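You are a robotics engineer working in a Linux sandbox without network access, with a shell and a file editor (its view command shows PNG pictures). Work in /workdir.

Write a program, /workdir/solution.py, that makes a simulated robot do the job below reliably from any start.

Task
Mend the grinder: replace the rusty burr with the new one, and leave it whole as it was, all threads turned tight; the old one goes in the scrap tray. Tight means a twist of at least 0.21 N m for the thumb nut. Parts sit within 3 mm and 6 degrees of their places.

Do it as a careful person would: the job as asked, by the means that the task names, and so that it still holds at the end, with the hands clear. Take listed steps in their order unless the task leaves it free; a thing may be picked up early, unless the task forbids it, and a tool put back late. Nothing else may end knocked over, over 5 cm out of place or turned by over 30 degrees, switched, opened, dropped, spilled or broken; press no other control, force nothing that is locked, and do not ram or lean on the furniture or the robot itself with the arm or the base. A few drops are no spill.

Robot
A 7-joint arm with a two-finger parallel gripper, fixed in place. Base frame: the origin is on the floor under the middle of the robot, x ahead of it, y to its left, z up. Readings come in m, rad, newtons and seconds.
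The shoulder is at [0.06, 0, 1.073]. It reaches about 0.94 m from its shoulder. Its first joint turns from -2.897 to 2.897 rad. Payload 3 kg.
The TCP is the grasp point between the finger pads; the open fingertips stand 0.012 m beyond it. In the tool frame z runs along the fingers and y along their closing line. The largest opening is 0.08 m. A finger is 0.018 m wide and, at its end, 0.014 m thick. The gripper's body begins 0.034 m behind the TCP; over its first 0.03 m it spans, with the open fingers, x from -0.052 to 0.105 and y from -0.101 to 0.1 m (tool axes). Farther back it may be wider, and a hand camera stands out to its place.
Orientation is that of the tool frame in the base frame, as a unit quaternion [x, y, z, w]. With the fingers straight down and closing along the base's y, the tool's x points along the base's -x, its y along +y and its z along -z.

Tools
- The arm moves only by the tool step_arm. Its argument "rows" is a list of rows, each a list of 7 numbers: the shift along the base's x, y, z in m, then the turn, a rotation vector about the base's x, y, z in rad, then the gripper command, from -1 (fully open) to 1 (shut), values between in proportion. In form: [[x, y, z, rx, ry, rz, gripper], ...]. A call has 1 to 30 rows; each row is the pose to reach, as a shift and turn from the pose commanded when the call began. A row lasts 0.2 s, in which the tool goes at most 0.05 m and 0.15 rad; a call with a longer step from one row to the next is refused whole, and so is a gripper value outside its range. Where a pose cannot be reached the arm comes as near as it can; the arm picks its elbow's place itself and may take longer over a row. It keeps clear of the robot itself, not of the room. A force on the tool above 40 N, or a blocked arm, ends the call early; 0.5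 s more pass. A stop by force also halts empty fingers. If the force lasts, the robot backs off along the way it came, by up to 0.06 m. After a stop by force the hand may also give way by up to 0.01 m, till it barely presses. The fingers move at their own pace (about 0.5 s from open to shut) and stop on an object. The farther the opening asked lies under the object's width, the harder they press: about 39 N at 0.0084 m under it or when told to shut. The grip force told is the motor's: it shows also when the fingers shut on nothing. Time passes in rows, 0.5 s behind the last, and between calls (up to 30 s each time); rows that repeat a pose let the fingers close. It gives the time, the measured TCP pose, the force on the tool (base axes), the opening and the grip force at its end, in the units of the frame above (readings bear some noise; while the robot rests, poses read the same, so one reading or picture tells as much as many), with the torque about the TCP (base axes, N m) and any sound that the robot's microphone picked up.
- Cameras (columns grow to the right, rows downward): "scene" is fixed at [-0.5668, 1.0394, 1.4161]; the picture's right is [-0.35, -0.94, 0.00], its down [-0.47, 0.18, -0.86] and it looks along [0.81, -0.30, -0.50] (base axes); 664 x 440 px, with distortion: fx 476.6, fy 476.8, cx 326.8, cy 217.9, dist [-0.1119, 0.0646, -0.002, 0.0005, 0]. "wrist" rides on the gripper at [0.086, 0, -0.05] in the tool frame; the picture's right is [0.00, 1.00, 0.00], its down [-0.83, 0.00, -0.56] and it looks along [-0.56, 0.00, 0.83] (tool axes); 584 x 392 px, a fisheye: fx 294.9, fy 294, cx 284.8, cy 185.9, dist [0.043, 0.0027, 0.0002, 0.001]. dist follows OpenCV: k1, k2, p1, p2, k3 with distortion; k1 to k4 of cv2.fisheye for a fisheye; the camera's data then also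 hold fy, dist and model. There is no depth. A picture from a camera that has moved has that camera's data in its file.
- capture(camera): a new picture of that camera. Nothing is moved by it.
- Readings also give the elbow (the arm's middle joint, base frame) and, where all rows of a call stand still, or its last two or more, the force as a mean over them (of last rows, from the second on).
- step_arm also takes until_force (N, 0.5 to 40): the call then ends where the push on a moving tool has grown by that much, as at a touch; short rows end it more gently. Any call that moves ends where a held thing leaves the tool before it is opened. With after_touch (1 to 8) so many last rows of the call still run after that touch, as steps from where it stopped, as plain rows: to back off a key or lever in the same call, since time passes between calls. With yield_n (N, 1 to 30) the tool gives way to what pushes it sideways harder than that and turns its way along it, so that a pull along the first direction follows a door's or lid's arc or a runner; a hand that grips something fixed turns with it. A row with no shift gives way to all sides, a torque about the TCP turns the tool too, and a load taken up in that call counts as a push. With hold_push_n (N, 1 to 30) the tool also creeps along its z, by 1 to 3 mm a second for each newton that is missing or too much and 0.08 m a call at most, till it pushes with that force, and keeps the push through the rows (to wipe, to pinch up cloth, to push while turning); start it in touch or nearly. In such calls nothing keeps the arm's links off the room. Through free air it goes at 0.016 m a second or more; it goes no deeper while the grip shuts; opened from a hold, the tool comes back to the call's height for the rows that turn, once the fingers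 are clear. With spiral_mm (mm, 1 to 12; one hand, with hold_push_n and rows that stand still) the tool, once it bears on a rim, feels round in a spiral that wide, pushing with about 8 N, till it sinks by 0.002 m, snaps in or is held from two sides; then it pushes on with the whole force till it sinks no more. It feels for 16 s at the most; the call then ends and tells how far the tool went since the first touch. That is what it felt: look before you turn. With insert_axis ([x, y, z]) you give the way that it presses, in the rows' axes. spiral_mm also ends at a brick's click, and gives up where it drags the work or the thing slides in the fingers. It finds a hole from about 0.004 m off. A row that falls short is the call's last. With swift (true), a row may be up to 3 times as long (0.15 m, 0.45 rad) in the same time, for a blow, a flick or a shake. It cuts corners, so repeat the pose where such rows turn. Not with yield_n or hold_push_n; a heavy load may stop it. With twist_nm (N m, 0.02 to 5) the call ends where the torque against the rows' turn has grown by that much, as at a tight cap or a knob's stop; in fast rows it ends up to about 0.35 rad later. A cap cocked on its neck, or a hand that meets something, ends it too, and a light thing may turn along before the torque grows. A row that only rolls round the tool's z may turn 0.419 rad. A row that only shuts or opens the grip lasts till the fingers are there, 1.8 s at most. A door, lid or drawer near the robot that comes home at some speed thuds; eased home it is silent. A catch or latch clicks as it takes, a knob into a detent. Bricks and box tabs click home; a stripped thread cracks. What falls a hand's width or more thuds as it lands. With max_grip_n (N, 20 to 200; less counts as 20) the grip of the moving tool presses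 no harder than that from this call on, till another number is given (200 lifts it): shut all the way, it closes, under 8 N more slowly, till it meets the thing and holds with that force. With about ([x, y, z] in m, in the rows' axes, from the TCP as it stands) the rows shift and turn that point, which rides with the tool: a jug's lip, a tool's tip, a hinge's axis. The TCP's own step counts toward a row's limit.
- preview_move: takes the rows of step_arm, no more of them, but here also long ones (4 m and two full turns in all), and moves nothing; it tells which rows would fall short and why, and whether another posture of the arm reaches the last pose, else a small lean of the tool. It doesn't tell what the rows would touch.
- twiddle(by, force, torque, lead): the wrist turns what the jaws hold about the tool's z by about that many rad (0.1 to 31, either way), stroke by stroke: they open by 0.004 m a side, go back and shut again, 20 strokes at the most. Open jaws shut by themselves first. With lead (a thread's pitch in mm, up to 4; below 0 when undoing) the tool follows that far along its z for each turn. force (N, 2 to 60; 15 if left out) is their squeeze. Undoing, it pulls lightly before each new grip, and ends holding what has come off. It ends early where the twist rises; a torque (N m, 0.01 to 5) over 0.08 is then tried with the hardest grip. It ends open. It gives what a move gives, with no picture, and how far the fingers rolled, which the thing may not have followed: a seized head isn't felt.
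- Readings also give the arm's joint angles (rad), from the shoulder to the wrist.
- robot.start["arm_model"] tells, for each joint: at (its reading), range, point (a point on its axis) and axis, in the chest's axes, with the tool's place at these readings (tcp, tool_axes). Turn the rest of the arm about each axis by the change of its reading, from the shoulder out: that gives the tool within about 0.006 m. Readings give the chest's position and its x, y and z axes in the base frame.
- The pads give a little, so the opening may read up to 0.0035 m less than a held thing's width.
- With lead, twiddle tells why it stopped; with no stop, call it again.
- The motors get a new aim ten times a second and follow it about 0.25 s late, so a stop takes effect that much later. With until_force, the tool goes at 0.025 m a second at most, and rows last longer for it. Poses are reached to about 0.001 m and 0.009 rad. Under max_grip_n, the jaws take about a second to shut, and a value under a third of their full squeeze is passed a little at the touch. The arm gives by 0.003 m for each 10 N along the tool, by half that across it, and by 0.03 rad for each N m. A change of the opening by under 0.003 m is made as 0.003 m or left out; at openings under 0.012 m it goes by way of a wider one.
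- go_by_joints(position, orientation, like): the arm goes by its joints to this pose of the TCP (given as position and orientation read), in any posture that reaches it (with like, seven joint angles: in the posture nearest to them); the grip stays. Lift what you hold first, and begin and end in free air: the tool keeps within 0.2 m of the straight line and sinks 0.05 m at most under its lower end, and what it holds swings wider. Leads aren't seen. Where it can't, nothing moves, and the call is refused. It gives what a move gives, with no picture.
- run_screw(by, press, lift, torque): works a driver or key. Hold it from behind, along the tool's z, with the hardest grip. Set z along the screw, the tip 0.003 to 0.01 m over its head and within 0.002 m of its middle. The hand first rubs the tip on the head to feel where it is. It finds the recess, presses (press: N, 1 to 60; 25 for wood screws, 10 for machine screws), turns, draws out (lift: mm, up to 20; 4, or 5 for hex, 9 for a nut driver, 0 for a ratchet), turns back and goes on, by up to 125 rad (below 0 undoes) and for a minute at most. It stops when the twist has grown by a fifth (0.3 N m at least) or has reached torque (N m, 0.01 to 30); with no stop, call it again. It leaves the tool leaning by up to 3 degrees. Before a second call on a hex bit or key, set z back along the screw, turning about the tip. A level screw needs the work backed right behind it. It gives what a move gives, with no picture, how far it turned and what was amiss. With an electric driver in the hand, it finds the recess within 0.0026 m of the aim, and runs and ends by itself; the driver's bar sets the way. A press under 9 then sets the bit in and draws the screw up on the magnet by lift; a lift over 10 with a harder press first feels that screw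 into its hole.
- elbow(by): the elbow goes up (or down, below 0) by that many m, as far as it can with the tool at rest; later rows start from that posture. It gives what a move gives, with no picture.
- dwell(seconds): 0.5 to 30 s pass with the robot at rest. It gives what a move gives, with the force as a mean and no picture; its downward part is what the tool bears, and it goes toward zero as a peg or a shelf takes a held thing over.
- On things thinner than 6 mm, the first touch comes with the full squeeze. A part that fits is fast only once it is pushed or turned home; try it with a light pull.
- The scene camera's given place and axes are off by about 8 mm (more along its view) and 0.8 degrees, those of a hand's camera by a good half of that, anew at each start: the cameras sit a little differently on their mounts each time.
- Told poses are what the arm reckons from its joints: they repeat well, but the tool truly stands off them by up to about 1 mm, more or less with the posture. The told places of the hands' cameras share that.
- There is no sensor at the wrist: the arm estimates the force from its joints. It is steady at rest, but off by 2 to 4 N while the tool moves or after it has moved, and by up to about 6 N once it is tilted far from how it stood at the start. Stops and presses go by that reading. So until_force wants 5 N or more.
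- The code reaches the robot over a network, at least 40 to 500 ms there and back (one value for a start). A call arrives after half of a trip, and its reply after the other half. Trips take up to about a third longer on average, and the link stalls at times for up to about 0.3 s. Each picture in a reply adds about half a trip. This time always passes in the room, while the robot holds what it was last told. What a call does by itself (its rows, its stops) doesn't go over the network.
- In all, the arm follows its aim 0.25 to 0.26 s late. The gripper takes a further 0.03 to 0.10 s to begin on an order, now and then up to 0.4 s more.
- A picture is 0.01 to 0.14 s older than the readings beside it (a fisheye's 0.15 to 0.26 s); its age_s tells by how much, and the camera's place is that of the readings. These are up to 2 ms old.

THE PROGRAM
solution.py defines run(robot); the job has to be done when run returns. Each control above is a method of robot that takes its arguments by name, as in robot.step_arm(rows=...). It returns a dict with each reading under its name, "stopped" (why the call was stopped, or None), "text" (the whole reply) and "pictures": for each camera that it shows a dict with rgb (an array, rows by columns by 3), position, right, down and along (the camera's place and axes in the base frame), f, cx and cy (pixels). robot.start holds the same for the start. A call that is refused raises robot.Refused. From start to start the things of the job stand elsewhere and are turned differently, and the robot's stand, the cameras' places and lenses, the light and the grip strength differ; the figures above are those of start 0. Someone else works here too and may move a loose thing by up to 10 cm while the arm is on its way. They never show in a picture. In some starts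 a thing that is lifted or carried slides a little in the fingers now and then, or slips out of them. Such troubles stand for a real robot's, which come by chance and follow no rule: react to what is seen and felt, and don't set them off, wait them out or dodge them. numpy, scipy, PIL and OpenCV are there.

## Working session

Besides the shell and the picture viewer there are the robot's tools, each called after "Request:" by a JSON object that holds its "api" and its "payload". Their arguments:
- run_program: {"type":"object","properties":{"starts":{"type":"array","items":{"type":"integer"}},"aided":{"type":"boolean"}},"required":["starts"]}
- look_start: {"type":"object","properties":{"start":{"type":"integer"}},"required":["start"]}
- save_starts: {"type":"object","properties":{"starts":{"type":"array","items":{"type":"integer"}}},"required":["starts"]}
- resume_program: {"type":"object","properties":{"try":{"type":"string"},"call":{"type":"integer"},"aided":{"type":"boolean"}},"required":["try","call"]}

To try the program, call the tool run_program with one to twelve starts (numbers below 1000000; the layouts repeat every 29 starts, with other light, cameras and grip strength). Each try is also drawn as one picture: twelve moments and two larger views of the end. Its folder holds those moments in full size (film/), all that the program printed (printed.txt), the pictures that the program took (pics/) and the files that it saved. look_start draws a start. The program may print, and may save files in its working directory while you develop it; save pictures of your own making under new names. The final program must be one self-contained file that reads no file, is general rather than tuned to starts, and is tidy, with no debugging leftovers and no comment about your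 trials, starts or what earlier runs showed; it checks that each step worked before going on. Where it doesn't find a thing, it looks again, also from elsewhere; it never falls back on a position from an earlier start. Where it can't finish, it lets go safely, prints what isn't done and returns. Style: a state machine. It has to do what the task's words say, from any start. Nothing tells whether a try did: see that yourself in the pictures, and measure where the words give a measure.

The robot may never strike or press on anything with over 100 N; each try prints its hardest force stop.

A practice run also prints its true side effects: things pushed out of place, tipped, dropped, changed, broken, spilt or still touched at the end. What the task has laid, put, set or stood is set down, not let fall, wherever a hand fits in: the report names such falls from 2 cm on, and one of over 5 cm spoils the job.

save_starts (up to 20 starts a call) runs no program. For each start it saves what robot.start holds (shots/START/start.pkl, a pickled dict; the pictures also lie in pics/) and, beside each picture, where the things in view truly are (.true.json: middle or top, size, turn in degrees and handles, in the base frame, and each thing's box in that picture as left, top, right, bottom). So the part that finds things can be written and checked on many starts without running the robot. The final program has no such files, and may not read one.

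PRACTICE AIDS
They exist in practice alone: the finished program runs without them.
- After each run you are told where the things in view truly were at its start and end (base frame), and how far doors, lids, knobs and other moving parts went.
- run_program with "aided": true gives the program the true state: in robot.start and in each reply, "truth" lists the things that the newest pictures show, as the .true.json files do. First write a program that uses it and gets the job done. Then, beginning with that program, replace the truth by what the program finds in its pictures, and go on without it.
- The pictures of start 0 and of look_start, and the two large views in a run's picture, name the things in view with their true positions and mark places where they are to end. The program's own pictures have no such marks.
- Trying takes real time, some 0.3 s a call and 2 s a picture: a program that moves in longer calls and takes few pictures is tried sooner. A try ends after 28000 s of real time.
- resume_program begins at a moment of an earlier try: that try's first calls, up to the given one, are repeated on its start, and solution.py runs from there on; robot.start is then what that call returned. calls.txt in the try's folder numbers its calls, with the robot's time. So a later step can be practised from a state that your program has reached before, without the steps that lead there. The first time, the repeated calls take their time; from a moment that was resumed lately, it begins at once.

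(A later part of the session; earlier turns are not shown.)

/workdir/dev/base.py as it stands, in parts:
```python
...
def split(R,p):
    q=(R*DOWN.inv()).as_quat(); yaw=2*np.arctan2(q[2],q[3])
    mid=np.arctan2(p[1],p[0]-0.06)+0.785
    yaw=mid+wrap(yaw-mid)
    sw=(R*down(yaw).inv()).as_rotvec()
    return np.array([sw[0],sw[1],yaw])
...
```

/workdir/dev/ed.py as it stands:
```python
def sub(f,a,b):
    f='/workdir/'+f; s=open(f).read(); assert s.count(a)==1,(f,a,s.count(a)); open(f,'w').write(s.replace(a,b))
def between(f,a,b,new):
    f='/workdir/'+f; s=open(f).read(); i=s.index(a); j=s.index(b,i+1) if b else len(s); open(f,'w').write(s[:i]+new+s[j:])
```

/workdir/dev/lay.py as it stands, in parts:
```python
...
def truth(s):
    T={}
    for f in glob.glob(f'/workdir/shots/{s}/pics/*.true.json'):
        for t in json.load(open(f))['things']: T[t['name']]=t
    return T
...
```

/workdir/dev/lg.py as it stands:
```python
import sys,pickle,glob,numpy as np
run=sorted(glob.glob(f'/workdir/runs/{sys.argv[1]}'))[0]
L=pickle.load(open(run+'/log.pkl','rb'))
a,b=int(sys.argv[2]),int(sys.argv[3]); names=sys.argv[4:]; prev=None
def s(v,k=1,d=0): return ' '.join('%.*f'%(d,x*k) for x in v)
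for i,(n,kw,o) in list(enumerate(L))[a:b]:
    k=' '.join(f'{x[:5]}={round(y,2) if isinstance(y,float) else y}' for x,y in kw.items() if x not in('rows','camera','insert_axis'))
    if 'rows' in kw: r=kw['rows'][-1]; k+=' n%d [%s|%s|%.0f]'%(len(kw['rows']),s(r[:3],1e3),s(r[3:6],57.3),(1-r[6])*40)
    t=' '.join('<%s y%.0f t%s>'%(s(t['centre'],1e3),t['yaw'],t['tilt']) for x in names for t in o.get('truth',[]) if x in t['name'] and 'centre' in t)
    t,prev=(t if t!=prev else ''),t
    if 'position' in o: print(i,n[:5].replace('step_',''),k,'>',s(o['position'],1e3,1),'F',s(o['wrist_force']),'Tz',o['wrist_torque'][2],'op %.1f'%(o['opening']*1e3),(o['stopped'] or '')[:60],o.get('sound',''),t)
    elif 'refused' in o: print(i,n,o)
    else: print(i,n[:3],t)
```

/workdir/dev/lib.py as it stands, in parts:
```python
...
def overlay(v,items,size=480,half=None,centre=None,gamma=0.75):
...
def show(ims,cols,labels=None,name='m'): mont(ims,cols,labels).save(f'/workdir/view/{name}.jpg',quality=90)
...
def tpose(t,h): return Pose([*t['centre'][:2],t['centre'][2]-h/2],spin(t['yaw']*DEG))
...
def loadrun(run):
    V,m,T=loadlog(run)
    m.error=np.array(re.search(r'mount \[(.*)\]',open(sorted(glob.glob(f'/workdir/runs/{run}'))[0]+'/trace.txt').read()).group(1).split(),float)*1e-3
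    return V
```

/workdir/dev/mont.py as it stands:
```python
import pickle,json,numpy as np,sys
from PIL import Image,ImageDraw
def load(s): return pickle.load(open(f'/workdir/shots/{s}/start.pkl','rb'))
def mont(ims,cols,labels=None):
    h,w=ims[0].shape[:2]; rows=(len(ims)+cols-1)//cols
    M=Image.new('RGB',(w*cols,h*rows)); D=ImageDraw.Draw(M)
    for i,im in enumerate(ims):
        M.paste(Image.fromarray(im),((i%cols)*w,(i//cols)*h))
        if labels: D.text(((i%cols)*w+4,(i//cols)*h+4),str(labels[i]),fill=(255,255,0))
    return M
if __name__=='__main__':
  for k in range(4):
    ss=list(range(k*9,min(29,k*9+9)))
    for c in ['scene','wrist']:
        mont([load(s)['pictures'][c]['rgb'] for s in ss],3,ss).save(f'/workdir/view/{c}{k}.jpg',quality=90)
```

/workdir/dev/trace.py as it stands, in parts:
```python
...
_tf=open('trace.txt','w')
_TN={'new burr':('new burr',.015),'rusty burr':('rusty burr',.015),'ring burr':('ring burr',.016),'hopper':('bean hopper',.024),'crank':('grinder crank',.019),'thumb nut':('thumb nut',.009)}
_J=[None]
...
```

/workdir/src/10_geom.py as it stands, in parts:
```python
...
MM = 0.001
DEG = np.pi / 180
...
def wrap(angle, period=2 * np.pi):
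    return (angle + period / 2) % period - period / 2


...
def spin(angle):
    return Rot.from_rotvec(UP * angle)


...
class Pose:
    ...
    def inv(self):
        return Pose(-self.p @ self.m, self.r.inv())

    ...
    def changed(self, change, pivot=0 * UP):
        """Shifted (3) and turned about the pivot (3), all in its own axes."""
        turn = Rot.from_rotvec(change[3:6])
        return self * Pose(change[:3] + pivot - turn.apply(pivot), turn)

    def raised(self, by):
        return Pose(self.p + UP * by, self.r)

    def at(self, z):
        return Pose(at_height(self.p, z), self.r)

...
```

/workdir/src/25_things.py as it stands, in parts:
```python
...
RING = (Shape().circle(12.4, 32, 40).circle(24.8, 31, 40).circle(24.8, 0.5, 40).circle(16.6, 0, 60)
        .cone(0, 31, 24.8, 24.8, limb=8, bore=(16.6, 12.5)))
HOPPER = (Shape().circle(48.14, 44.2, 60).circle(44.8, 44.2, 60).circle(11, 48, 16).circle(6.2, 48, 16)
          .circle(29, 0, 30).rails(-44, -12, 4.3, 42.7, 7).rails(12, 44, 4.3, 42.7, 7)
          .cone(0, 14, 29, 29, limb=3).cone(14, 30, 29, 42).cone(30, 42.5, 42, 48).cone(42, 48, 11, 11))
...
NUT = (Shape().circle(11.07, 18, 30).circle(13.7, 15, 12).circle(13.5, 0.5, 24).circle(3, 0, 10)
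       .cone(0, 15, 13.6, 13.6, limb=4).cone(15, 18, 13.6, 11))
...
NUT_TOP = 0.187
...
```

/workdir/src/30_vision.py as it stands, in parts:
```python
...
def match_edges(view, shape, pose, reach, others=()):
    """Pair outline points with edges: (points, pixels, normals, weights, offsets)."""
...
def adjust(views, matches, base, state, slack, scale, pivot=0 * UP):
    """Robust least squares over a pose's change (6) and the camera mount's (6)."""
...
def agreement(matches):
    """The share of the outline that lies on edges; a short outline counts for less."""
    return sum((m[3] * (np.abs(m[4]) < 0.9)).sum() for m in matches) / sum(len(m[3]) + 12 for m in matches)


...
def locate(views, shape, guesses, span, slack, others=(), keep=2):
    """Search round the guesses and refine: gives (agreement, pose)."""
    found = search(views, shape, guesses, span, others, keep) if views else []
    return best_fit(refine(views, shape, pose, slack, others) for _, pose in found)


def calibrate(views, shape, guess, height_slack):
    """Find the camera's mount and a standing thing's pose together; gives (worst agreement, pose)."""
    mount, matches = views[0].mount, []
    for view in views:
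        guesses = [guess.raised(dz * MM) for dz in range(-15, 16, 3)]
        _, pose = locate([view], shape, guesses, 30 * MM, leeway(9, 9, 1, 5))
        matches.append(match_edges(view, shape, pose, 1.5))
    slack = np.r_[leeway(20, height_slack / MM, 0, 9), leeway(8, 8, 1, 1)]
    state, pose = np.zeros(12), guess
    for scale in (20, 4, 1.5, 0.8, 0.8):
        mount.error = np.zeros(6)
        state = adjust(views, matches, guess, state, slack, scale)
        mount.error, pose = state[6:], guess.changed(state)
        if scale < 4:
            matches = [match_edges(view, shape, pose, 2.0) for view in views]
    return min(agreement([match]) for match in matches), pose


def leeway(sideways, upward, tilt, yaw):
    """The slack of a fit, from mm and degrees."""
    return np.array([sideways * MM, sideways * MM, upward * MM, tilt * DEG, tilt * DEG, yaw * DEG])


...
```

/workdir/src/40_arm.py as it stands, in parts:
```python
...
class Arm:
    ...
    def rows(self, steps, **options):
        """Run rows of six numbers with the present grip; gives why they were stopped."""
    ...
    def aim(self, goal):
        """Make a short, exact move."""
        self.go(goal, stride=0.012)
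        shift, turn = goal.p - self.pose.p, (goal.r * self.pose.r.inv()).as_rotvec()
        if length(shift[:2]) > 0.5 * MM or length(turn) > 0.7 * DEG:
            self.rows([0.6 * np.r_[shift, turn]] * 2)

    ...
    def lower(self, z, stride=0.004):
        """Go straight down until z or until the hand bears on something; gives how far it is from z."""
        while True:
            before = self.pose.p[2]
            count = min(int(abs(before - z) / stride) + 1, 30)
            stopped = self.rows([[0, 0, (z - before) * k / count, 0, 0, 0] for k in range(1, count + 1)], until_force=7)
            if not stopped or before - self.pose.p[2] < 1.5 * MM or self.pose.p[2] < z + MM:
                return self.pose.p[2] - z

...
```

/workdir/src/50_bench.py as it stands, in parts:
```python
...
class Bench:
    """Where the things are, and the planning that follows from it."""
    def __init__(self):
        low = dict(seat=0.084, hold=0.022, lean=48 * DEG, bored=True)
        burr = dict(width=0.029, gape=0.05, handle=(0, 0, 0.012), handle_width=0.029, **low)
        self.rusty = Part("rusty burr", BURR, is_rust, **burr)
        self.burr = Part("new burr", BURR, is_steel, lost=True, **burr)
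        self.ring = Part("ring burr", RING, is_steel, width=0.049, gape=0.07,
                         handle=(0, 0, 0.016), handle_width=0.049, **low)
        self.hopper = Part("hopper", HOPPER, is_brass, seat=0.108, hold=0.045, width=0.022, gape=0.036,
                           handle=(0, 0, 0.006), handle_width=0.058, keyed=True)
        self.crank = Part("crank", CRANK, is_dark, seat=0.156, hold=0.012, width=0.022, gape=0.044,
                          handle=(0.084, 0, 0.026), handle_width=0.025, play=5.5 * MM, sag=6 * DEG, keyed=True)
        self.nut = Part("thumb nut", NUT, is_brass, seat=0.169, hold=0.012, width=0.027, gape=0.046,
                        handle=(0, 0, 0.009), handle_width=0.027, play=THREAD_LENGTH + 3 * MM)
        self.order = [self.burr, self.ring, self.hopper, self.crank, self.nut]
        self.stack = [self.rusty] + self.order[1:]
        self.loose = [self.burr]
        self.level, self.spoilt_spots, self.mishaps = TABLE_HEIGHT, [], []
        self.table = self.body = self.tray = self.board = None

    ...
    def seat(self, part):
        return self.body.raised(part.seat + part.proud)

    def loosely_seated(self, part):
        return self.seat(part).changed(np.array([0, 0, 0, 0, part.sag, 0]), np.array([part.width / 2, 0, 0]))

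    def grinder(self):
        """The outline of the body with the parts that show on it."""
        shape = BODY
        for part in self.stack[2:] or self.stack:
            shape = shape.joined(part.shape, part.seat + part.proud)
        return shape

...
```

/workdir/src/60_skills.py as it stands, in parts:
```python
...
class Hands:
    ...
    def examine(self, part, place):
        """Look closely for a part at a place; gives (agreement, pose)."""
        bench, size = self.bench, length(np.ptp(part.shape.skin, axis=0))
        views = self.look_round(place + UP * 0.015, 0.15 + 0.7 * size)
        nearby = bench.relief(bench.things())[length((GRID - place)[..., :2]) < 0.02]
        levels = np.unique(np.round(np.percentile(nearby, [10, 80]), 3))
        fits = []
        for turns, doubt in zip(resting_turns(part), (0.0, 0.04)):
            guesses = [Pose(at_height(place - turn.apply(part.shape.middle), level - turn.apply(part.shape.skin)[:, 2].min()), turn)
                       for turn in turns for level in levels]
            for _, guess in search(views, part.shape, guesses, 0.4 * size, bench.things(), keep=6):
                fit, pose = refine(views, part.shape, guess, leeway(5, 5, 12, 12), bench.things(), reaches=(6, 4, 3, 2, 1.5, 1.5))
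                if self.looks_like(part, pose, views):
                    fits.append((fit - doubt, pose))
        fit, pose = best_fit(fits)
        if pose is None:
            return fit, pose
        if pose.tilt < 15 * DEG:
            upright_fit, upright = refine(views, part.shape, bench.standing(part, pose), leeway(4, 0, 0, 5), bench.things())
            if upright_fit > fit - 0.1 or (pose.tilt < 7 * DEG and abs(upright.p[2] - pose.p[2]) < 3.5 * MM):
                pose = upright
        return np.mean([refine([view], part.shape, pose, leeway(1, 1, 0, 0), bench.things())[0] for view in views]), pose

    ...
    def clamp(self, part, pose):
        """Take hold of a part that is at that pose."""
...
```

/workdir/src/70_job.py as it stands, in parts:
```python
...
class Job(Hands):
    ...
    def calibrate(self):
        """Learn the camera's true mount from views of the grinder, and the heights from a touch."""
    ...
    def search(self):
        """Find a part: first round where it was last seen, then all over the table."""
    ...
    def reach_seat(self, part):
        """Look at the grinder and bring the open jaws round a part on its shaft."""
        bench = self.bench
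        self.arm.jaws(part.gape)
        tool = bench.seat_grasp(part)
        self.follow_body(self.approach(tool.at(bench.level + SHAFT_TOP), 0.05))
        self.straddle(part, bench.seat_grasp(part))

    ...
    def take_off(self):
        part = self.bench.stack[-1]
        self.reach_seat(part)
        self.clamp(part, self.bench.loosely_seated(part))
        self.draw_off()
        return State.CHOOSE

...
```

```bash
cd /workdir && python3 dev/lg.py 034_start86 140 184 "grinder crank" "grinder body" | cut -c1-215 | sed 's/the force on the tool//' | grep -v "cap $" | sed -n '1,10p;17,24p;31,40p'; python3 dev/lg.py 034_start86 0 444 | grep -B2 "passed its" | cut -c1-150; grep -n "^#1[3-8]" runs/034_start86/trace.txt | grep -v "==" | cut -c1-150| head -14; echo; python3 dev/lg.py 034_start72 303 312 "thumb nut" | cut -c1-150;  grep "^#30[0-9]" runs/034_start72/trace.txt
```

```text
140 cap <389 764 892 y30 t6> <352 741 810 y30 t0>
141   n3 [0 1 -20|-0 0 0|44] > 352.6 741.8 929.2 F -1 -0 1 Tz 0.1 op 45.8   
142   n2 [-0 -0 -0|-0 0 0|44] > 351.7 740.9 929.2 F -1 -0 1 Tz 0.15 op 45.8   
143  until=7 n8 [0 0 -39|0 0 0|44] > 351.7 740.6 889.9 F -0 0 2 Tz 0.24 op 45.8   
144   n2 [0 0 0|0 0 0|11] > 351.5 740.9 890.3 F -0 1 2 Tz 0.16 op 21.6   <390 764 893 y31 t6> <352 741 810 y30 t0>
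145  until=11 n4 [0 0 37|0 0 0|11] > 351.5 740.9 890.3 F -0 1 1 Tz 0.17 op 21.9 stopped in row 1:  changed by as much a  <390 764 893 y31 t5> <351 741 810 y30 t0>
146  until=7 n1 [0 0 0|0 0 0|11] > 351.5 740.9 890.3 F -0 0 1 Tz 0.17 op 21.6   
147   n2 [0 0 0|0 0 0|44] > 351.5 740.9 890.3 F -0 -0 1 Tz 0.18 op 43.7   <390 764 892 y30 t6> <351 741 810 y30 t0>
148  until=11 n7 [0 0 74|0 0 0|44] > 351.6 741.0 964.7 F -1 0 -0 Tz 0.13 op 43.7   
149   n2 [0 0 0|0 0 0|80] > 351.7 741.0 964.8 F -1 -0 -0 Tz 0.14 op 79.8   
158   n3 [0 -2 0|-0 -0 0|44] > 352.6 740.7 949.5 F -0 -1 2 Tz 0.1 op 43.7   
160   n3 [-1 0 -20|0 0 -0|44] > 352.0 741.2 929.7 F -1 0 0 Tz 0.08 op 43.7   
161  until=7 n8 [0 0 -39|0 0 0|44] > 351.8 740.7 890.0 F -0 0 1 Tz 0.26 op 43.7   
162   n2 [0 0 0|0 0 0|11] > 351.7 741.0 890.3 F -0 0 1 Tz 0.25 op 21.6   <390 764 893 y30 t6> <352 741 810 y30 t0>
163  until=11 n4 [0 0 37|0 0 0|11] > 351.6 741.1 891.3 F 0 -1 1 Tz 0.12 op 21.9 stopped in row 1:  changed by as much a  <390 764 894 y30 t5> <352 741 810 y30 t0>
164  until=7 n1 [0 0 -1|0 0 0|11] > 351.7 740.9 889.7 F -1 -1 2 Tz 0.15 op 21.9   <390 764 892 y30 t5> <352 741 810 y30 t0>
165   n2 [0 0 0|0 0 0|44] > 351.7 740.9 889.7 F -0 -1 2 Tz 0.15 op 43.7   
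166  until=11 n7 [0 0 75|0 0 0|44] > 351.9 741.0 964.4 F -1 -0 -0 Tz -0.03 op 43.7   
175   n21 [-14 6 -45|0 0 -129|44] > 352.3 741.4 949.4 F 0 0 -1 Tz 0.12 op 43.7   
176   n3 [-0 -1 0|-0 -0 0|44] > 352.3 741.4 949.3 F 0 0 -1 Tz 0.11 op 43.7   
178   n3 [-0 -1 -20|-0 -0 -0|44] > 351.7 741.1 929.8 F 1 -0 2 Tz 0.19 op 43.7   
179  until=7 n8 [0 0 -39|0 0 0|44] > 352.1 740.8 890.6 F -0 0 0 Tz 0.17 op 43.7   
180   n2 [0 0 0|0 0 0|11] > 351.9 741.1 890.7 F -1 2 -1 Tz 0.14 op 21.6   <390 764 892 y31 t5> <352 741 810 y30 t0>
181  until=11 n4 [0 0 37|0 0 0|11] > 351.9 740.2 927.8 F 1 0 -2 Tz -0.07 op 21.6   <390 763 930 y31 t5> <352 741 810 y30 t0>
183 cap <390 763 929 y31 t5> <352 741 810 y30 t0>
305   n2 [0 -0 0|0 -0 0|11] > 350.9 741.6 955.4 F 0 0 -1 Tz 0.28 op 21.6   
306  until=7 n22 [0 0 -86|0 0 0|11] > 351.3 741.7 876.1 F -1 0 2 Tz 0.22 op 21.6 stopped in row 22: the force on the tool changed by as much   
307  until=7 n2 [0 0 -6|0 0 0|11] > 351.5 741.8 876.1 F 0 -0 -3 Tz 0.13 op 21.6 stopped in row 2: the force on the tool passed its limit at   
1:#16 survey 0.74 [353.8 740.1 715.6] 30.7 | err [ 1.8 -1.9 -4.4] 0.7
11:#133 lower 7.9 [240.4 660.4 735.5]
12:#136 follow_part thumb nut True 0.53 [241.1 659.2 728.3] tilt 0.2 | err [ 0.1  0.2 -0.7] tilt 0
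14:#140 follow_body 0.65 [352.1 741.3 719.5] 30.6 | err [ 0.1  0.3 -0.5] 0.6
15:#146 lower 0.0 [351.5 740.9 890.3]
16:#147 take_off TROUBLE the hand was held back on its way up 0.72
18:#155 inspect_seat crank True 0.61 amiss False [390.  763.9 892. ] tilt 4.8 | err [-0.  -0.1  0. ] tilt 6 dyaw -0.1
20:#159 follow_body 0.67 [352.  740.9 719.5] 30.4 | err [ 1.  -0.1 -0.5] 0.4
21:#164 lower -0.6 [351.7 740.9 889.7]
22:#165 take_off TROUBLE the hand was held back on its way up 0.71
24:#173 inspect_seat crank True 0.64 amiss False [390.1 763.7 892.7] tilt 4.5 | err [ 0.1 -0.3  0.7] tilt 5 dyaw -0.2
26:#177 follow_body 0.65 [351.9 740.8 719.5] 30.3 | err [-0.1 -0.2 -0.5] 0.3
27:#182 follow_body 0.81 [351.9 740.8 719.5] 30.2 | err [-0.1 -0.2 -0.5] 0.2
29:#183 follow_hold crank 0.68 off [ 1.4  0.8 -0.4] lean -5.2  5.5 | err [ 0.7  0.1 -1.7] tilt 5 dyaw -0.4

303   n2 [0 0 0|0 0 0|46] > 371.1 626.5 987.4 F 0 -0 2 Tz -0.08 op 45.7   <380 459 729 y-5 t0>
304   n11 [9 -167 -41|-0 -0 -9|46] > 380.4 458.7 946.0 F 1 -1 0 Tz 0.03 op 45.7   
305   n15 [-0 0 -156|-0 -0 0|46] > 380.3 459.3 790.3 F 1 -2 2 Tz 0.09 op 45.7   
306 cap 
307   n3 [0 -0 -20|-0 -0 0|46] > 380.1 459.6 770.9 F 2 -1 3 Tz 0.0 op 45.7   <431 392 729 y-4 t0>
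308   n2 [0 -0 -0|0 0 0|46] > 380.7 459.3 770.5 F 0 -2 1 Tz 0.08 op 45.7   
309  until=7 n8 [0 0 -35|0 0 0|46] > 380.5 459.3 734.6 F 1 -2 1 Tz 0.06 op 45.7   
310   n2 [0 0 0|0 0 0|16] > 380.4 459.3 734.7 F 1 -2 1 Tz 0.05 op 15.7   
311   n2 [0 0 0|0 0 0|46] > 380.4 459.2 734.6 F 1 -2 1 Tz 0.06 op 45.7   
#302 inspect_seat crank True 0.62 amiss False [372.4 590.9 894.8] tilt 3.3 | err [ 0.4 -0.1  1.8] tilt 7 dyaw 0.3
#302 fit == done t 600
#306 follow_part thumb nut True 0.41 [380.5 459.2 729.1] tilt 0.4 | err [0.5 0.2 0.1] tilt 0
```

```bash
cd /workdir && cat > dev/t11.py <<'E'
exec(open('/workdir/dev/lib.py').read())
run=sys.argv[1]; V=loadrun(run); T=open(f'/workdir/runs/{run}/trace.txt').read(); n=int(re.search(r'#(\d+) calibrate',T).group(1))
vs=[V[k] for k in V if k<=n][-6:]; b=Bench(); p=tpose(vs[0].truth['hand grinder body'],.18); ims=[];lab=[]
for hs in(.01,0,0):
    f,p=calibrate(vs,b.grinder(),p.at(.72),hs); print(f,p.p*1e3,vs[0].mount.error*1e3,[round(agreement([match_edges(v,b.grinder(),p,2)]),2) for v in vs])
for v in vs: ims.append(overlay(v,[(b.grinder(),p)],330))
show(ims,3)
E
python3 dev/t11.py 034_start73 | sed 's/np.float64//g'
```

```text
0.6387488701861029 [251.11 516.3  722.32] [ 0.54 -0.49  3.72  1.67 -3.27 -6.42] [(0.81), (0.75), (0.7), (0.64), (0.78), (0.71)]
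0.3233053264227656 [251.66 516.38 720.  ] [ -0.13  -2.15   5.51  -3.2   -0.41 -11.31] [(0.8), (0.75), (0.65), (0.32), (0.71), (0.72)]
0.32139046229141044 [251.66 516.38 720.  ] [ -0.13  -2.14   5.5   -3.18  -0.4  -11.33] [(0.8), (0.75), (0.65), (0.32), (0.71), (0.72)]
```

View /workdir/view/m.jpg

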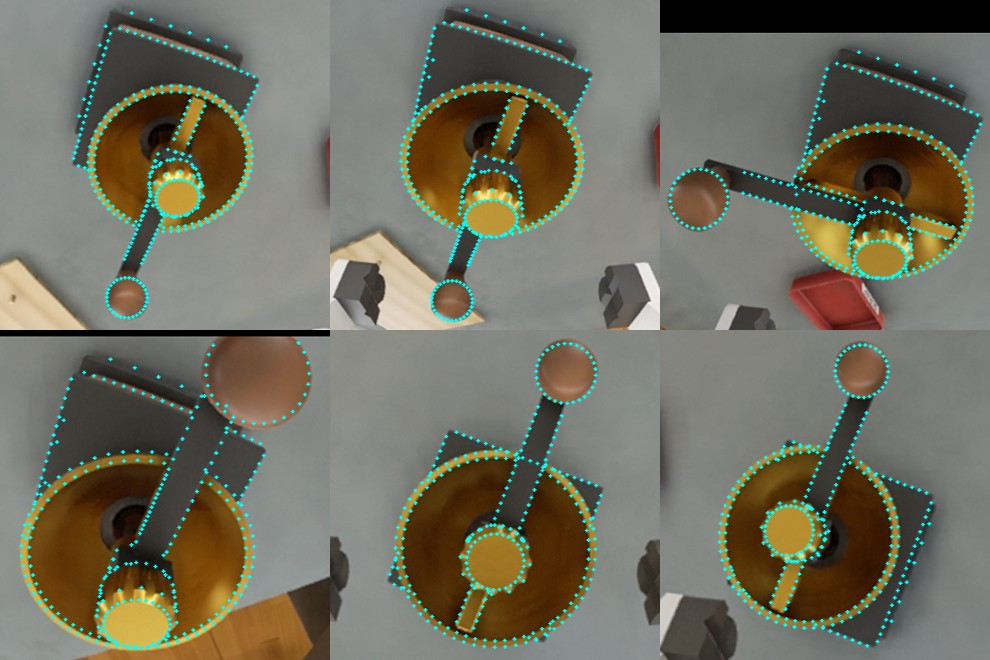

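```bash
cd /workdir && cat > dev/t12.py <<'E'
exec(open('/workdir/dev/lib.py').read())
def cal2(views, shape, guess, height_slack, sc=3):
    mount, matches = views[0].mount, []
    for view in views:
        guesses = [guess.raised(dz * MM) for dz in range(-15, 16, 3)]
        _, pose = locate([view], shape, guesses, 30 * MM, leeway(9, 9, 1, 5))
        matches.append(match_edges(view, shape, pose, 1.5))
    slack = np.r_[leeway(20, height_slack / MM, 0, 9), leeway(8, 8, 1, 1)]
    state = np.zeros(12); mount.error = np.zeros(6)
    for scale in (20, 6, sc): state = adjust(views, matches, guess, state, slack, scale)
    mount.error = state[6:]
    return min(agreement([match]) for match in matches), guess.changed(state)
R={}
for run in sorted(glob.glob('/workdir/runs/03[124]*')):
    run=run.split('/')[-1]; V=loadrun(run); T=open(f'/workdir/runs/{run}/trace.txt').read(); n=int(re.search(r'#(\d+) calibrate',T).group(1)); lev=float(re.search(r'feel_nut_top (\S+)',T).group(1))-NUT_TOP
    vs=[V[k] for k in V if k<=n][-6:]; b=Bench(); p0=tpose(vs[0].truth['hand grinder body'],.18)
    for name,f,hs in(('old',calibrate,0),('soft',cal2,0),('softz',cal2,.01)):
        _,p=f(vs,b.grinder(),p0.at(lev),hs); R.setdefault((name,'body'),[]).append(np.r_[(p.p-p0.p)*1e3,wrap(p.yaw-p0.yaw)/DEG])
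        for i,kind,pn in re.findall(r'#(\d+) follow_(hold|part) (thumb nut|hopper|ring burr)',T):
            v=V[max(k for k in V if k<=int(i))]; sh,tn,h={'thumb nut':(NUT,'thumb nut',.018),'hopper':(HOPPER,'bean hopper',.048),'ring burr':(RING,'ring burr',.032)}[pn]
            t=tpose(v.truth[tn],h); fit,q=locate([v],sh,[t.raised(lev-.72)],.004,leeway(2,0,0,2))
            if fit>.4: R.setdefault((name,kind),[]).append(np.r_[spin(-v.hand[0][1].yaw).apply(q.p-t.p-(p.p-p0.p)*(kind=='hold'))[:2]*1e3,fit])
for k,v in R.items(): v=np.array(v); print(k,len(v),v.mean(0),v.std(0),np.abs(v).max(0))
E
python3 dev/t12.py
```

```text
('old', 'body') 20 [ 0.03 -0.05 -0.15  0.13] [0.44 0.45 0.53 0.36] [1.33 0.86 1.8  0.97]
('old', 'part') 124 [0.02 0.01 0.66] [0.63 0.51 0.1 ] [2.39 1.34 0.84]
('old', 'hold') 119 [ 0.17 -0.03  0.61] [0.75 0.5  0.08] [2.03 1.15 0.8 ]
('soft', 'body') 20 [ 0.02 -0.04 -0.15  0.13] [0.46 0.44 0.53 0.35] [1.36 0.84 1.8  0.88]
('soft', 'part') 124 [0.   0.03 0.66] [0.63 0.53 0.1 ] [2.35 1.37 0.84]
('soft', 'hold') 118 [0.11 0.01 0.61] [0.74 0.48 0.09] [1.8  1.27 0.79]
('softz', 'body') 20 [-0.1  -0.04  0.79  0.01] [0.48 0.45 0.63 0.34] [1.44 0.82 2.51 0.69]
('softz', 'part') 124 [-0.51  0.03  0.62] [0.64 0.57 0.08] [2.69 1.45 0.79]
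('softz', 'hold') 112 [-0.77  0.07  0.58] [0.86 0.49 0.1 ] [3.66 1.24 0.8 ]
```

```bash
cd /workdir && python3 - <<'E'
import sys; sys.path.insert(0,'dev')
from ed import *
A='src/40_arm.py'; B='src/50_bench.py'; S='src/60_skills.py'; J='src/70_job.py'; V='src/30_vision.py'
between(V,"    state, pose = np.zeros(12), guess\n    for scale","def leeway",'''    state, mount.error = np.zeros(12), np.zeros(6)
    for scale in (20, 6, 3):
        state = adjust(views, matches, guess, state, slack, scale)
    mount.error, pose = state[6:], guess.changed(state)
    return np.median([agreement([match_edges(view, shape, pose, 1.5)]) for view in views]), pose


''')
sub(V,"gives (worst agreement, pose)","gives (agreement, pose)")
between(A,"            count = min(int(abs(before - z)","            if not stopped or before",'''            count = min(int(abs(before - z) / stride) + 6, 30)
            shares = np.sin(np.arange(1, count + 1) / count * np.pi / 2) ** 2
            stopped = self.rows([[0, 0, (z - before) * share, 0, 0, 0] for share in shares], until_force=7)
''')
sub(J,'''        part = self.bench.stack[-1]
        self.reach_seat(part)
        self.clamp(part, self.bench.loosely_seated(part))
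''','''        """Grip the top part, level it so that it does not bind, and lift it off."""
        arm, bench = self.arm, self.bench
        part = bench.stack[-1]
        self.reach_seat(part)
        self.clamp(part, bench.loosely_seated(part))
        if part.sag:
            arm.aim(bench.seat(part).raised(MM) * arm.in_hand.inv())
''')
E
./mk.sh dev
```

```text
1818 solution.py
```

Request:
{"api": "run_program", "payload": {"starts": [75,76,77,78,79,80,81,82,85,86], "aided": true}}

```text
start 75: the program ran to its end; ended at 1815 s after 835 calls; force stops 0; side effects: none; picture: runs/035_start75/film.png
truly, at the start (base frame, m): hand grinder body middle [0.305, 0.615, 0.81], turned -31.0 degrees; new burr middle [0.521, 0.561, 0.743], turned -139.0 degrees; ring burr middle [0.305, 0.615, 0.82], turned -31.0 degrees; bean hopper middle [0.305, 0.615, 0.852], turned -31.0 degrees; grinder crank middle [0.342, 0.593, 0.895], turned -31.0 degrees; thumb nut middle [0.305, 0.615, 0.898], turned -31.0 degrees; rusty burr middle [0.305, 0.615, 0.819], turned -31.0 degrees; mill scrap top [0.224, 0.783, 0.724], turned -54.0 degrees
truly, at the end (base frame, m): hand grinder body middle [0.305, 0.615, 0.81], turned -31.0 degrees; new burr middle [0.304, 0.616, 0.819], turned 43.0 degrees; ring burr middle [0.305, 0.615, 0.82], turned -31.0 degrees; bean hopper middle [0.201, 0.621, 0.756], turned -52.0 degrees; grinder crank middle [0.26, 0.438, 0.739], turned -90.0 degrees; thumb nut middle [0.136, 0.638, 0.729], turned -101.0 degrees; rusty burr middle [0.226, 0.792, 0.739], turned 12.0 degrees; mill scrap top [0.231, 0.794, 0.724], turned -48.0 degrees
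set_aside: the hopper has slipped out of the fingers
pick_up: there is no room for the hand
pick_up: there is no room for the hand
pick_up: there is no room for the hand
pick_up: there is no room for the hand
pick_up: there is no room for the hand
pick_up: there is no room for the hand
pick_up: there is no room for the hand
pick_up: there is no room for the hand
pick_up: there is no room for the hand
pick_up: there is no room for the hand
pick_up: there is no room for the hand
pick_up: there is no room for the hand
pick_up: there is no room for the hand
pick_up: there is no room for the hand
pick_up: there is no room for the hand
pick_up: there is no room for the hand
not done: fit the hopper, fit the crank, fit the thumb nut, tighten the thumb nut

start 76: the program ran to its end; ended at 826 s after 407 calls; force stops 0; side effects: none; picture: runs/035_start76/film.png
truly, at the start (base frame, m): hand grinder body middle [0.347, 0.56, 0.81], turned -77.0 degrees; new burr middle [0.339, 0.393, 0.735], turned 114.0 degrees; ring burr middle [0.347, 0.56, 0.82], turned -77.0 degrees; bean hopper middle [0.347, 0.56, 0.852], turned -77.0 degrees; grinder crank middle [0.357, 0.518, 0.895], turned -77.0 degrees; thumb nut middle [0.347, 0.56, 0.898], turned -77.0 degrees; mill scrap top [0.186, 0.724, 0.724], turned -82.0 degrees; scrap tray middle [0.186, 0.724, 0.734], turned -82.0 degrees
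truly, at the end (base frame, m): hand grinder body middle [0.347, 0.56, 0.81], turned -78.0 degrees; new burr middle [0.347, 0.56, 0.819], turned -108.0 degrees; ring burr middle [0.347, 0.559, 0.82], turned -74.0 degrees; bean hopper middle [0.347, 0.56, 0.852], turned -78.0 degrees; grinder crank middle [0.356, 0.518, 0.895], turned -79.0 degrees; thumb nut middle [0.347, 0.56, 0.898], turned -17.0 degrees; rusty burr middle [0.182, 0.724, 0.739], turned -12.0 degrees; mill scrap top [0.186, 0.724, 0.724], turned -82.0 degrees
the thumb nut is tight at 0.30 N m
the grinder is mended, and the rusty burr is in the scrap tray

start 77: the program ran to its end; ended at 866 s after 474 calls; force stops 0; side effects: none; picture: runs/035_start77/film.png
truly, at the start (base frame, m): hand grinder body middle [0.364, 0.54, 0.81], turned -70.0 degrees; new burr middle [0.379, 0.378, 0.735], turned 104.0 degrees; ring burr middle [0.364, 0.54, 0.82], turned -70.0 degrees; bean hopper middle [0.364, 0.54, 0.852], turned -70.0 degrees; grinder crank middle [0.379, 0.499, 0.895], turned -70.0 degrees; thumb nut middle [0.364, 0.54, 0.898], turned -70.0 degrees; rusty burr middle [0.364, 0.54, 0.819], turned -70.0 degrees; mill scrap top [0.214, 0.652, 0.724], turned -61.0 degrees; grinder parts board middle [0.65, 0.382, 0.73], turned -44.0 degrees
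truly, at the end (base frame, m): hand grinder body middle [0.364, 0.54, 0.81], turned -70.0 degrees; new burr middle [0.364, 0.54, 0.819], turned -121.0 degrees; ring burr middle [0.366, 0.54, 0.82], turned -72.0 degrees; bean hopper middle [0.365, 0.54, 0.852], turned -71.0 degrees; grinder crank middle [0.378, 0.499, 0.895], turned -71.0 degrees; thumb nut middle [0.364, 0.54, 0.898], turned 150.0 degrees; rusty burr middle [0.21, 0.653, 0.739], turned 0.0 degrees; mill scrap top [0.214, 0.652, 0.724], turned -61.0 degrees; scrap tray middle [0.214, 0.652, 0.734], turned -61.0 degrees
the thumb nut is tight at 0.46 N m
the grinder is mended, and the rusty burr is in the scrap tray

start 78: the program ran to its end; ended at 958 s after 419 calls; force stops 0; side effects: none; picture: runs/035_start78/film.png
truly, at the start (base frame, m): hand grinder body middle [0.408, 0.603, 0.81], turned -23.0 degrees; new burr middle [0.593, 0.339, 0.743], turned -83.0 degrees; ring burr middle [0.408, 0.603, 0.82], turned -23.0 degrees; bean hopper middle [0.408, 0.603, 0.852], turned -23.0 degrees; grinder crank middle [0.448, 0.587, 0.895], turned -23.0 degrees; thumb nut middle [0.408, 0.603, 0.898], turned -23.0 degrees; rusty burr middle [0.408, 0.603, 0.819], turned -23.0 degrees; mill scrap top [0.255, 0.817, 0.724], turned -26.0 degrees
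truly, at the end (base frame, m): hand grinder body middle [0.407, 0.604, 0.81], turned -23.0 degrees; ring burr middle [0.406, 0.606, 0.82], turned -23.0 degrees; bean hopper middle [0.407, 0.605, 0.852], turned -23.0 degrees; grinder crank middle [0.446, 0.587, 0.895], turned -24.0 degrees; thumb nut middle [0.407, 0.604, 0.898], turned 14.0 degrees; rusty burr middle [0.252, 0.816, 0.739], turned 35.0 degrees; mill scrap top [0.255, 0.817, 0.724], turned -26.0 degrees
scrap: go_by_joints was refused: it found no way there; nothing moved
the thumb nut is tight at 0.33 N m
the grinder is mended, and the rusty burr is in the scrap tray

start 79: the program ran to its end; ended at 922 s after 486 calls; force stops 0; side effects: none; picture: runs/035_start79/film.png
truly, at the start (base frame, m): hand grinder body middle [0.502, 0.586, 0.81], turned 24.0 degrees; new burr middle [0.575, 0.484, 0.735], turned -76.0 degrees; ring burr middle [0.502, 0.586, 0.82], turned 24.0 degrees; bean hopper middle [0.502, 0.586, 0.852], turned 24.0 degrees; grinder crank middle [0.541, 0.603, 0.895], turned 24.0 degrees; thumb nut middle [0.502, 0.586, 0.898], turned 24.0 degrees; mill scrap top [0.325, 0.663, 0.724], turned -69.0 degrees
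truly, at the end (base frame, m): hand grinder body middle [0.502, 0.586, 0.81], turned 24.0 degrees; ring burr middle [0.501, 0.585, 0.82], turned 53.0 degrees; bean hopper middle [0.501, 0.585, 0.852], turned 24.0 degrees; grinder crank middle [0.541, 0.602, 0.895], turned 22.0 degrees; thumb nut middle [0.502, 0.586, 0.898], turned 93.0 degrees; rusty burr middle [0.324, 0.663, 0.739], turned 28.0 degrees; mill scrap top [0.325, 0.663, 0.724], turned -69.0 degrees
take_off: the rusty burr has slipped out of the fingers
the thumb nut is tight at 0.44 N m
the grinder is mended, and the rusty burr is in the scrap tray

start 80: the program ran to its end; ended at 846 s after 445 calls; force stops 0; side effects: none; picture: runs/035_start80/film.png
truly, at the start (base frame, m): hand grinder body middle [0.317, 0.541, 0.81], turned -7.0 degrees; new burr middle [0.373, 0.418, 0.735], turned 76.0 degrees; ring burr middle [0.317, 0.541, 0.82], turned -7.0 degrees; bean hopper middle [0.317, 0.541, 0.852], turned -7.0 degrees; grinder crank middle [0.36, 0.536, 0.895], turned -7.0 degrees; thumb nut middle [0.317, 0.541, 0.898], turned -7.0 degrees; rusty burr middle [0.317, 0.541, 0.819], turned -7.0 degrees; mill scrap top [0.16, 0.727, 0.724], turned -31.0 degrees; scrap tray middle [0.16, 0.727, 0.734], turned -31.0 degrees
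truly, at the end (base frame, m): hand grinder body middle [0.316, 0.541, 0.81], turned -7.0 degrees; new burr middle [0.316, 0.542, 0.819], turned -158.0 degrees; ring burr middle [0.316, 0.541, 0.82], turned -7.0 degrees; bean hopper middle [0.316, 0.542, 0.852], turned -8.0 degrees; grinder crank middle [0.359, 0.535, 0.895], turned -9.0 degrees; thumb nut middle [0.316, 0.541, 0.898], turned -114.0 degrees; rusty burr middle [0.159, 0.729, 0.739], turned 100.0 degrees; mill scrap top [0.16, 0.728, 0.724], turned -31.0 degrees
the thumb nut is tight at 0.33 N m
the grinder is mended, and the rusty burr is in the scrap tray

start 81: the program ran to its end; ended at 1891 s after 835 calls; force stops 0; side effects: none; picture: runs/035_start81/film.png
truly, at the start (base frame, m): hand grinder body middle [0.245, 0.576, 0.81], turned -77.0 degrees; new burr middle [0.478, 0.514, 0.743], turned -9.0 degrees; ring burr middle [0.245, 0.576, 0.82], turned -77.0 degrees; bean hopper middle [0.245, 0.576, 0.852], turned -77.0 degrees; grinder crank middle [0.255, 0.534, 0.895], turned -77.0 degrees; thumb nut middle [0.245, 0.576, 0.898], turned -77.0 degrees; rusty burr middle [0.245, 0.576, 0.819], turned -77.0 degrees; mill scrap top [0.064, 0.71, 0.724], turned -68.0 degrees
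truly, at the end (base frame, m): hand grinder body middle [0.245, 0.576, 0.81], turned -76.0 degrees; new burr middle [0.245, 0.577, 0.819], turned 138.0 degrees; ring burr middle [0.245, 0.576, 0.82], turned -78.0 degrees; bean hopper middle [0.245, 0.577, 0.852], turned -76.0 degrees; grinder crank middle [0.316, 0.446, 0.739], turned -91.0 degrees; thumb nut middle [0.1, 0.56, 0.729], turned -85.0 degrees; rusty burr middle [0.063, 0.711, 0.739], turned 14.0 degrees; mill scrap top [0.064, 0.71, 0.724], turned -68.0 degrees
take_off: the hopper has slipped out of the fingers
pick_up: the crank is not where it was
pick_up: there is no room for the hand
pick_up: there is no room for the hand
pick_up: there is no room for the hand
pick_up: there is no room for the hand
pick_up: there is no room for the hand
pick_up: there is no room for the hand
pick_up: there is no room for the hand
pick_up: there is no room for the hand
pick_up: there is no room for the hand
pick_up: there is no room for the hand
pick_up: there is no room for the hand
pick_up: there is no room for the hand
pick_up: there is no room for the hand
pick_up: there is no room for the hand
pick_up: there is no room for the hand
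not done: fit the crank, fit the thumb nut, tighten the thumb nut

start 82: the program ran to its end; ended at 971 s after 431 calls; force stops 0; side effects: none; picture: runs/035_start82/film.png
truly, at the start (base frame, m): hand grinder body middle [0.428, 0.625, 0.81], turned -47.0 degrees; new burr middle [0.516, 0.352, 0.743], turned 168.0 degrees; ring burr middle [0.428, 0.625, 0.82], turned -47.0 degrees; bean hopper middle [0.428, 0.625, 0.852], turned -47.0 degrees; grinder crank middle [0.458, 0.594, 0.895], turned -47.0 degrees; thumb nut middle [0.428, 0.625, 0.898], turned -47.0 degrees; mill scrap top [0.189, 0.74, 0.724], turned -80.0 degrees
truly, at the end (base frame, m): hand grinder body middle [0.428, 0.626, 0.81], turned -47.0 degrees; ring burr middle [0.428, 0.627, 0.82], turned -45.0 degrees; bean hopper middle [0.428, 0.627, 0.852], turned -47.0 degrees; grinder crank middle [0.457, 0.595, 0.895], turned -48.0 degrees; thumb nut middle [0.428, 0.626, 0.898], turned -92.0 degrees; rusty burr middle [0.181, 0.738, 0.739], turned -4.0 degrees; mill scrap top [0.189, 0.74, 0.724], turned -80.0 degrees
the thumb nut is tight at 0.46 N m
the grinder is mended, and the rusty burr is in the scrap tray

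start 85: the program ran to its end; ended at 834 s after 414 calls; force stops 0; side effects: none; picture: runs/035_start85/film.png
truly, at the start (base frame, m): hand grinder body middle [0.581, 0.153, 0.81], turned -63.0 degrees; new burr middle [0.775, 0.235, 0.735], turned 70.0 degrees; ring burr middle [0.581, 0.153, 0.82], turned -63.0 degrees; bean hopper middle [0.581, 0.153, 0.852], turned -63.0 degrees; grinder crank middle [0.6, 0.115, 0.895], turned -63.0 degrees; thumb nut middle [0.581, 0.153, 0.898], turned -63.0 degrees; rusty burr middle [0.581, 0.153, 0.819], turned -63.0 degrees; mill scrap top [0.608, 0.353, 0.724], turned -96.0 degrees
truly, at the end (base frame, m): hand grinder body middle [0.581, 0.153, 0.81], turned -64.0 degrees; new burr middle [0.581, 0.154, 0.819], turned -34.0 degrees; ring burr middle [0.581, 0.154, 0.82], turned -63.0 degrees; bean hopper middle [0.581, 0.154, 0.852], turned -63.0 degrees; grinder crank middle [0.6, 0.115, 0.895], turned -65.0 degrees; thumb nut middle [0.581, 0.153, 0.898], turned 7.0 degrees; rusty burr middle [0.611, 0.352, 0.739], turned -86.0 degrees; mill scrap top [0.608, 0.353, 0.724], turned -96.0 degrees; scrap tray middle [0.608, 0.353, 0.734], turned -96.0 degrees
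the thumb nut is tight at 0.47 N m
the grinder is mended, and the rusty burr is in the scrap tray

start 86: the program ran to its end; ended at 966 s after 460 calls; force stops 0; side effects: none; picture: runs/035_start86/film.png
truly, at the start (base frame, m): hand grinder body middle [0.352, 0.742, 0.81], turned 30.0 degrees; new burr middle [0.503, 0.579, 0.743], turned -155.0 degrees; ring burr middle [0.352, 0.742, 0.82], turned 30.0 degrees; bean hopper middle [0.352, 0.742, 0.852], turned 30.0 degrees; grinder crank middle [0.389, 0.763, 0.895], turned 30.0 degrees; thumb nut middle [0.352, 0.742, 0.898], turned 30.0 degrees; rusty burr middle [0.352, 0.742, 0.819], turned 30.0 degrees; mill scrap top [0.082, 0.762, 0.724], turned -63.0 degrees
truly, at the end (base frame, m): hand grinder body middle [0.352, 0.742, 0.81], turned 29.0 degrees; new burr middle [0.351, 0.742, 0.819], turned 77.0 degrees; ring burr middle [0.351, 0.742, 0.82], turned -16.0 degrees; bean hopper middle [0.351, 0.742, 0.852], turned 28.0 degrees; grinder crank middle [0.39, 0.761, 0.895], turned 27.0 degrees; thumb nut middle [0.352, 0.742, 0.898], turned -75.0 degrees; rusty burr middle [0.077, 0.761, 0.739], turned 44.0 degrees; mill scrap top [0.082, 0.762, 0.724], turned -63.0 degrees
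the thumb nut is tight at 0.39 N m
the thumb nut is tight at 0.48 N m
the grinder is mended, and the rusty burr is in the scrap tray
```

```bash
cd /workdir; python3 dev/sum.py 035 | grep -v "   end"
```

```text
== 035_start75 836 survey 0.71 calibrate 0.69 examine 0.34 body 0.57 hold 0.66 part 0.51 tray 0.67 inspect_seat 0.68 | feel 0 regain ['#557', '#741'] parks 5
   #164 set_aside TROUBLE the hopper has slipped out of the fingers 0.73
   #285 pick_up TROUBLE there is no room for the hand 0.68
   #321 pick_up TROUBLE there is no room for the hand 0.57
   #355 pick_up TROUBLE there is no room for the hand 0.57
   #391 pick_up TROUBLE there is no room for the hand 0.63
   #427 pick_up TROUBLE there is no room for the hand 0.61
   #461 pick_up TROUBLE there is no room for the hand 0.57
   #502 pick_up TROUBLE there is no room for the hand 0.58
   #538 pick_up TROUBLE there is no room for the hand 0.62
   #575 pick_up TROUBLE there is no room for the hand 0.57
   #611 pick_up TROUBLE there is no room for the hand 0.60
   #647 pick_up TROUBLE there is no room for the hand 0.60
   #681 pick_up TROUBLE there is no room for the hand 0.61
   #717 pick_up TROUBLE there is no room for the hand 0.56
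   #756 pick_up TROUBLE there is no room for the hand 0.60
   #790 pick_up TROUBLE there is no room for the hand 0.56
   #832 pick_up TROUBLE there is no room for the hand 0.63
   #835 give_up == done t 1815
   twist [] skew [] top ['0.9068']
== 035_start76 408 survey 0.56 calibrate 0.66 examine 0.54 body 0.52 hold 0.63 part 0.48 tray 0.71 inspect_seat 0.59 | feel 0 regain [] parks 4
   twist ['-0.02', '0.30'] skew [('-1.9', ' [-78.0, -79.0]')] top ['0.9066', '0.9065']
== 035_start77 475 survey 0.70 calibrate 0.70 examine 0.68 body 0.54 hold 0.61 part 0.49 tray 0.62 inspect_seat 0.62 | feel 0 regain [] parks 4
   twist ['0.02', '0.11', '-0.16', '0.06', '0.04', '0.02', '-0.03', '0.46'] skew [('-0.1', ' [-70.0, -71.0]')] top ['0.9067', '0.9068']
== 035_start78 420 survey 0.81 calibrate 0.74 examine 0.74 body 0.43 hold 0.62 part 0.53 tray 0.66 inspect_seat 0.60 | feel 1 regain ['#211'] parks 4
   #211 regain_posture TROUBLE go_by_joints was refused: it found no way there; nothing moved 0.77
   #211 scrap TROUBLE go_by_joints was refused: it found no way there; nothing moved 0.77
   twist ['-0.04', '0.33'] skew [('-2.2', ' [-23.0, -24.0]')] top ['0.9073', '0.9074']
   #211 refused it found no way there; nothing moved
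== 035_start79 487 survey 0.75 calibrate 0.71 examine 0.71 body 0.58 hold 0.57 part 0.56 inspect_seat 0.60 tray 0.79 | feel 0 regain ['#156'] parks 4
   #212 take_off TROUBLE the rusty burr has slipped out of the fingers 0.82
   twist ['-0.05', '-0.09', '0.02', '-0.03', '-0.06', '-0.01', '0.44'] skew [('-2.4', ' [24.0, 22.0]')] top ['0.9063', '0.9064']
== 035_start80 446 survey 0.75 calibrate 0.76 examine 0.72 body 0.52 hold 0.65 part 0.59 tray 0.74 inspect_seat 0.62 | feel 1 regain [] parks 4
   twist ['-0.03', '-0.01', '-0.01', '0.02', '-0.04', '0.33'] skew [('-2.4', ' [-7.0, -9.0]')] top ['0.9070', '0.9071']
== 035_start81 836 survey 0.75 calibrate 0.78 examine 0.00 body 0.63 hold 0.66 part 0.59 inspect_seat 0.63 tray 0.66 | feel 0 regain ['#360', '#581', '#828'] parks 4
   #170 take_off TROUBLE the hopper has slipped out of the fingers 0.87
   #303 pick_up TROUBLE the crank is not where it was 0.14
   #321 pick_up TROUBLE there is no room for the hand 0.77
   #364 pick_up TROUBLE there is no room for the hand 0.72
   #402 pick_up TROUBLE there is no room for the hand 0.73
   #436 pick_up TROUBLE there is no room for the hand 0.69
   #482 pick_up TROUBLE there is no room for the hand 0.73
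   #520 pick_up TROUBLE there is no room for the hand 0.71
   #554 pick_up TROUBLE there is no room for the hand 0.73
   #591 pick_up TROUBLE there is no room for the hand 0.68
   #623 pick_up TROUBLE there is no room for the hand 0.75
   #657 pick_up TROUBLE there is no room for the hand 0.71
   #691 pick_up TROUBLE there is no room for the hand 0.74
   #729 pick_up TROUBLE there is no room for the hand 0.70
   #763 pick_up TROUBLE there is no room for the hand 0.70
   #797 pick_up TROUBLE there is no room for the hand 0.74
   #832 pick_up TROUBLE there is no room for the hand 0.72
   #835 give_up == done t 1891
   twist [] skew [] top ['0.9068']
== 035_start82 432 survey 0.71 calibrate 0.75 examine 0.67 body 0.50 hold 0.65 part 0.49 tray 0.53 inspect_seat 0.59 | feel 0 regain [] parks 4
   twist ['-0.06', '-0.01', '0.00', '0.46'] skew [('-0.2', ' [-47.0, -48.0]')] top ['0.9069', '0.9068']
== 035_start85 415 survey 0.80 calibrate 0.79 examine 0.71 body 0.52 hold 0.68 part 0.58 tray 0.63 inspect_seat 0.64 | feel 0 regain [] parks 4
   twist ['0.00', '0.47'] skew [('-0.9', ' [-64.0, -65.0]')] top ['0.9068', '0.9068']
== 035_start86 461 survey 0.73 calibrate 0.75 examine 0.64 body 0.53 hold 0.57 part 0.50 tray 0.54 inspect_seat 0.57 | feel 1 regain [] parks 4
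   twist ['-0.06', '0.39', '0.48'] skew [('-3.3', ' [29.0, 26.0]'), ('-2.2', ' [29.0, 27.0]')] top ['0.9065', '0.9068']
```

```bash
cd /workdir && python3 dev/lg.py 035_start75 160 166 "bean hopper" | cut -c1-200; grep "examine" runs/035_start75/trace.txt | head -5 | cut -c1-150; grep "examine\|part crank" runs/035_start81/trace.txt | head -6 | cut -c1-150; cat > dev/t13.py <<'E'
exec(open('/workdir/dev/lib.py').read())
ims=[]
for run,nm in(('035_start75','hopper'),('035_start81','crank')):
    V=loadrun(run); n=int(re.search(r'#(\d+) examine '+nm+r' 0.[5-9]',open(f'/workdir/runs/{run}/trace.txt').read()).group(1))
    for i in [k for k in V if k<=n][-2:]: ims.append(V[i].rgb.astype(np.uint8))
    print(V[i].truth['bean hopper' if nm=='hopper' else 'grinder crank'])
show(ims,2)
E
python3 dev/t13.py
```

```text
160   n2 [0 0 0|0 0 0|11] > 305.3 615.1 875.7 F -2 1 1 Tz 0.11 op 21.7   <305 615 852 y-31 t0>
161  until=11 n8 [0 0 85|0 0 0|11] > 305.7 615.4 960.5 F -1 2 -2 Tz 0.06 op 21.7   <306 615 937 y-31 t0>
162 cap 
163 cap 
164   n29 [-266 105 -149|-0 0 -13|11] > 203.7 655.5 909.9 F -2 -0 -2 Tz 0.07 op 10.7 stopped in row 6: the held thing left the tool; the commande  <200 623 756 y-52 t67>
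165   n2 [0 0 0|0 0 0|36] > 203.9 655.4 909.9 F -2 -0 -2 Tz 0.08 op 35.7   <201 621 756 y-52 t67>
#48 examine new burr 0.68 [521.5 561.2 742.8] tilt 0.0 | err [ 0.5  0.2 -0.2] tilt 0
#184 examine hopper 0.58 [201.8 621.6 755.5] tilt 67.4 | err [ 0.8  0.6 -0.5] tilt 67 dyaw -104.0
#320 examine hopper 0.60 [201.8 621.6 755.7] tilt 67.6 | err [ 0.8  0.6 -0.3] tilt 67 dyaw -73.6
#354 examine hopper 0.59 [201.9 621.6 755.8] tilt 67.6 | err [ 0.9  0.6 -0.2] tilt 67 dyaw -80.3
#390 examine hopper 0.67 [201.4 621.6 756.7] tilt 67.5 | err [0.4 0.6 0.7] tilt 67 dyaw -92.4
#48 examine new burr 0.73 [477.5 514.8 742.8] tilt 0.0 | err [-0.5  0.8 -0.2] tilt 0
#161 follow_part crank True 0.59 [296.  398.4 738.4] tilt 1.0 | err [-0.   1.4 -0.6] tilt 0 dyaw 0.2
#303 follow_part crank False 0.14 [310.3 411.4 738.6] tilt 0.7 | err [ -5.7 -34.6  -0.4] tilt 0 dyaw -3.4
#320 examine crank 0.70 [315.5 446.4 738.8] tilt 0.0 | err [-0.5  0.4 -0.2] tilt 0 dyaw -0.5
#354 examine crank 0.00 none
#363 examine crank 0.65 [315.7 446.5 738.8] tilt 0.0 | err [-0.3  0.5 -0.2] tilt 0 dyaw -0.2bash:  6434 Killed                     python3 dev/t13.py
```

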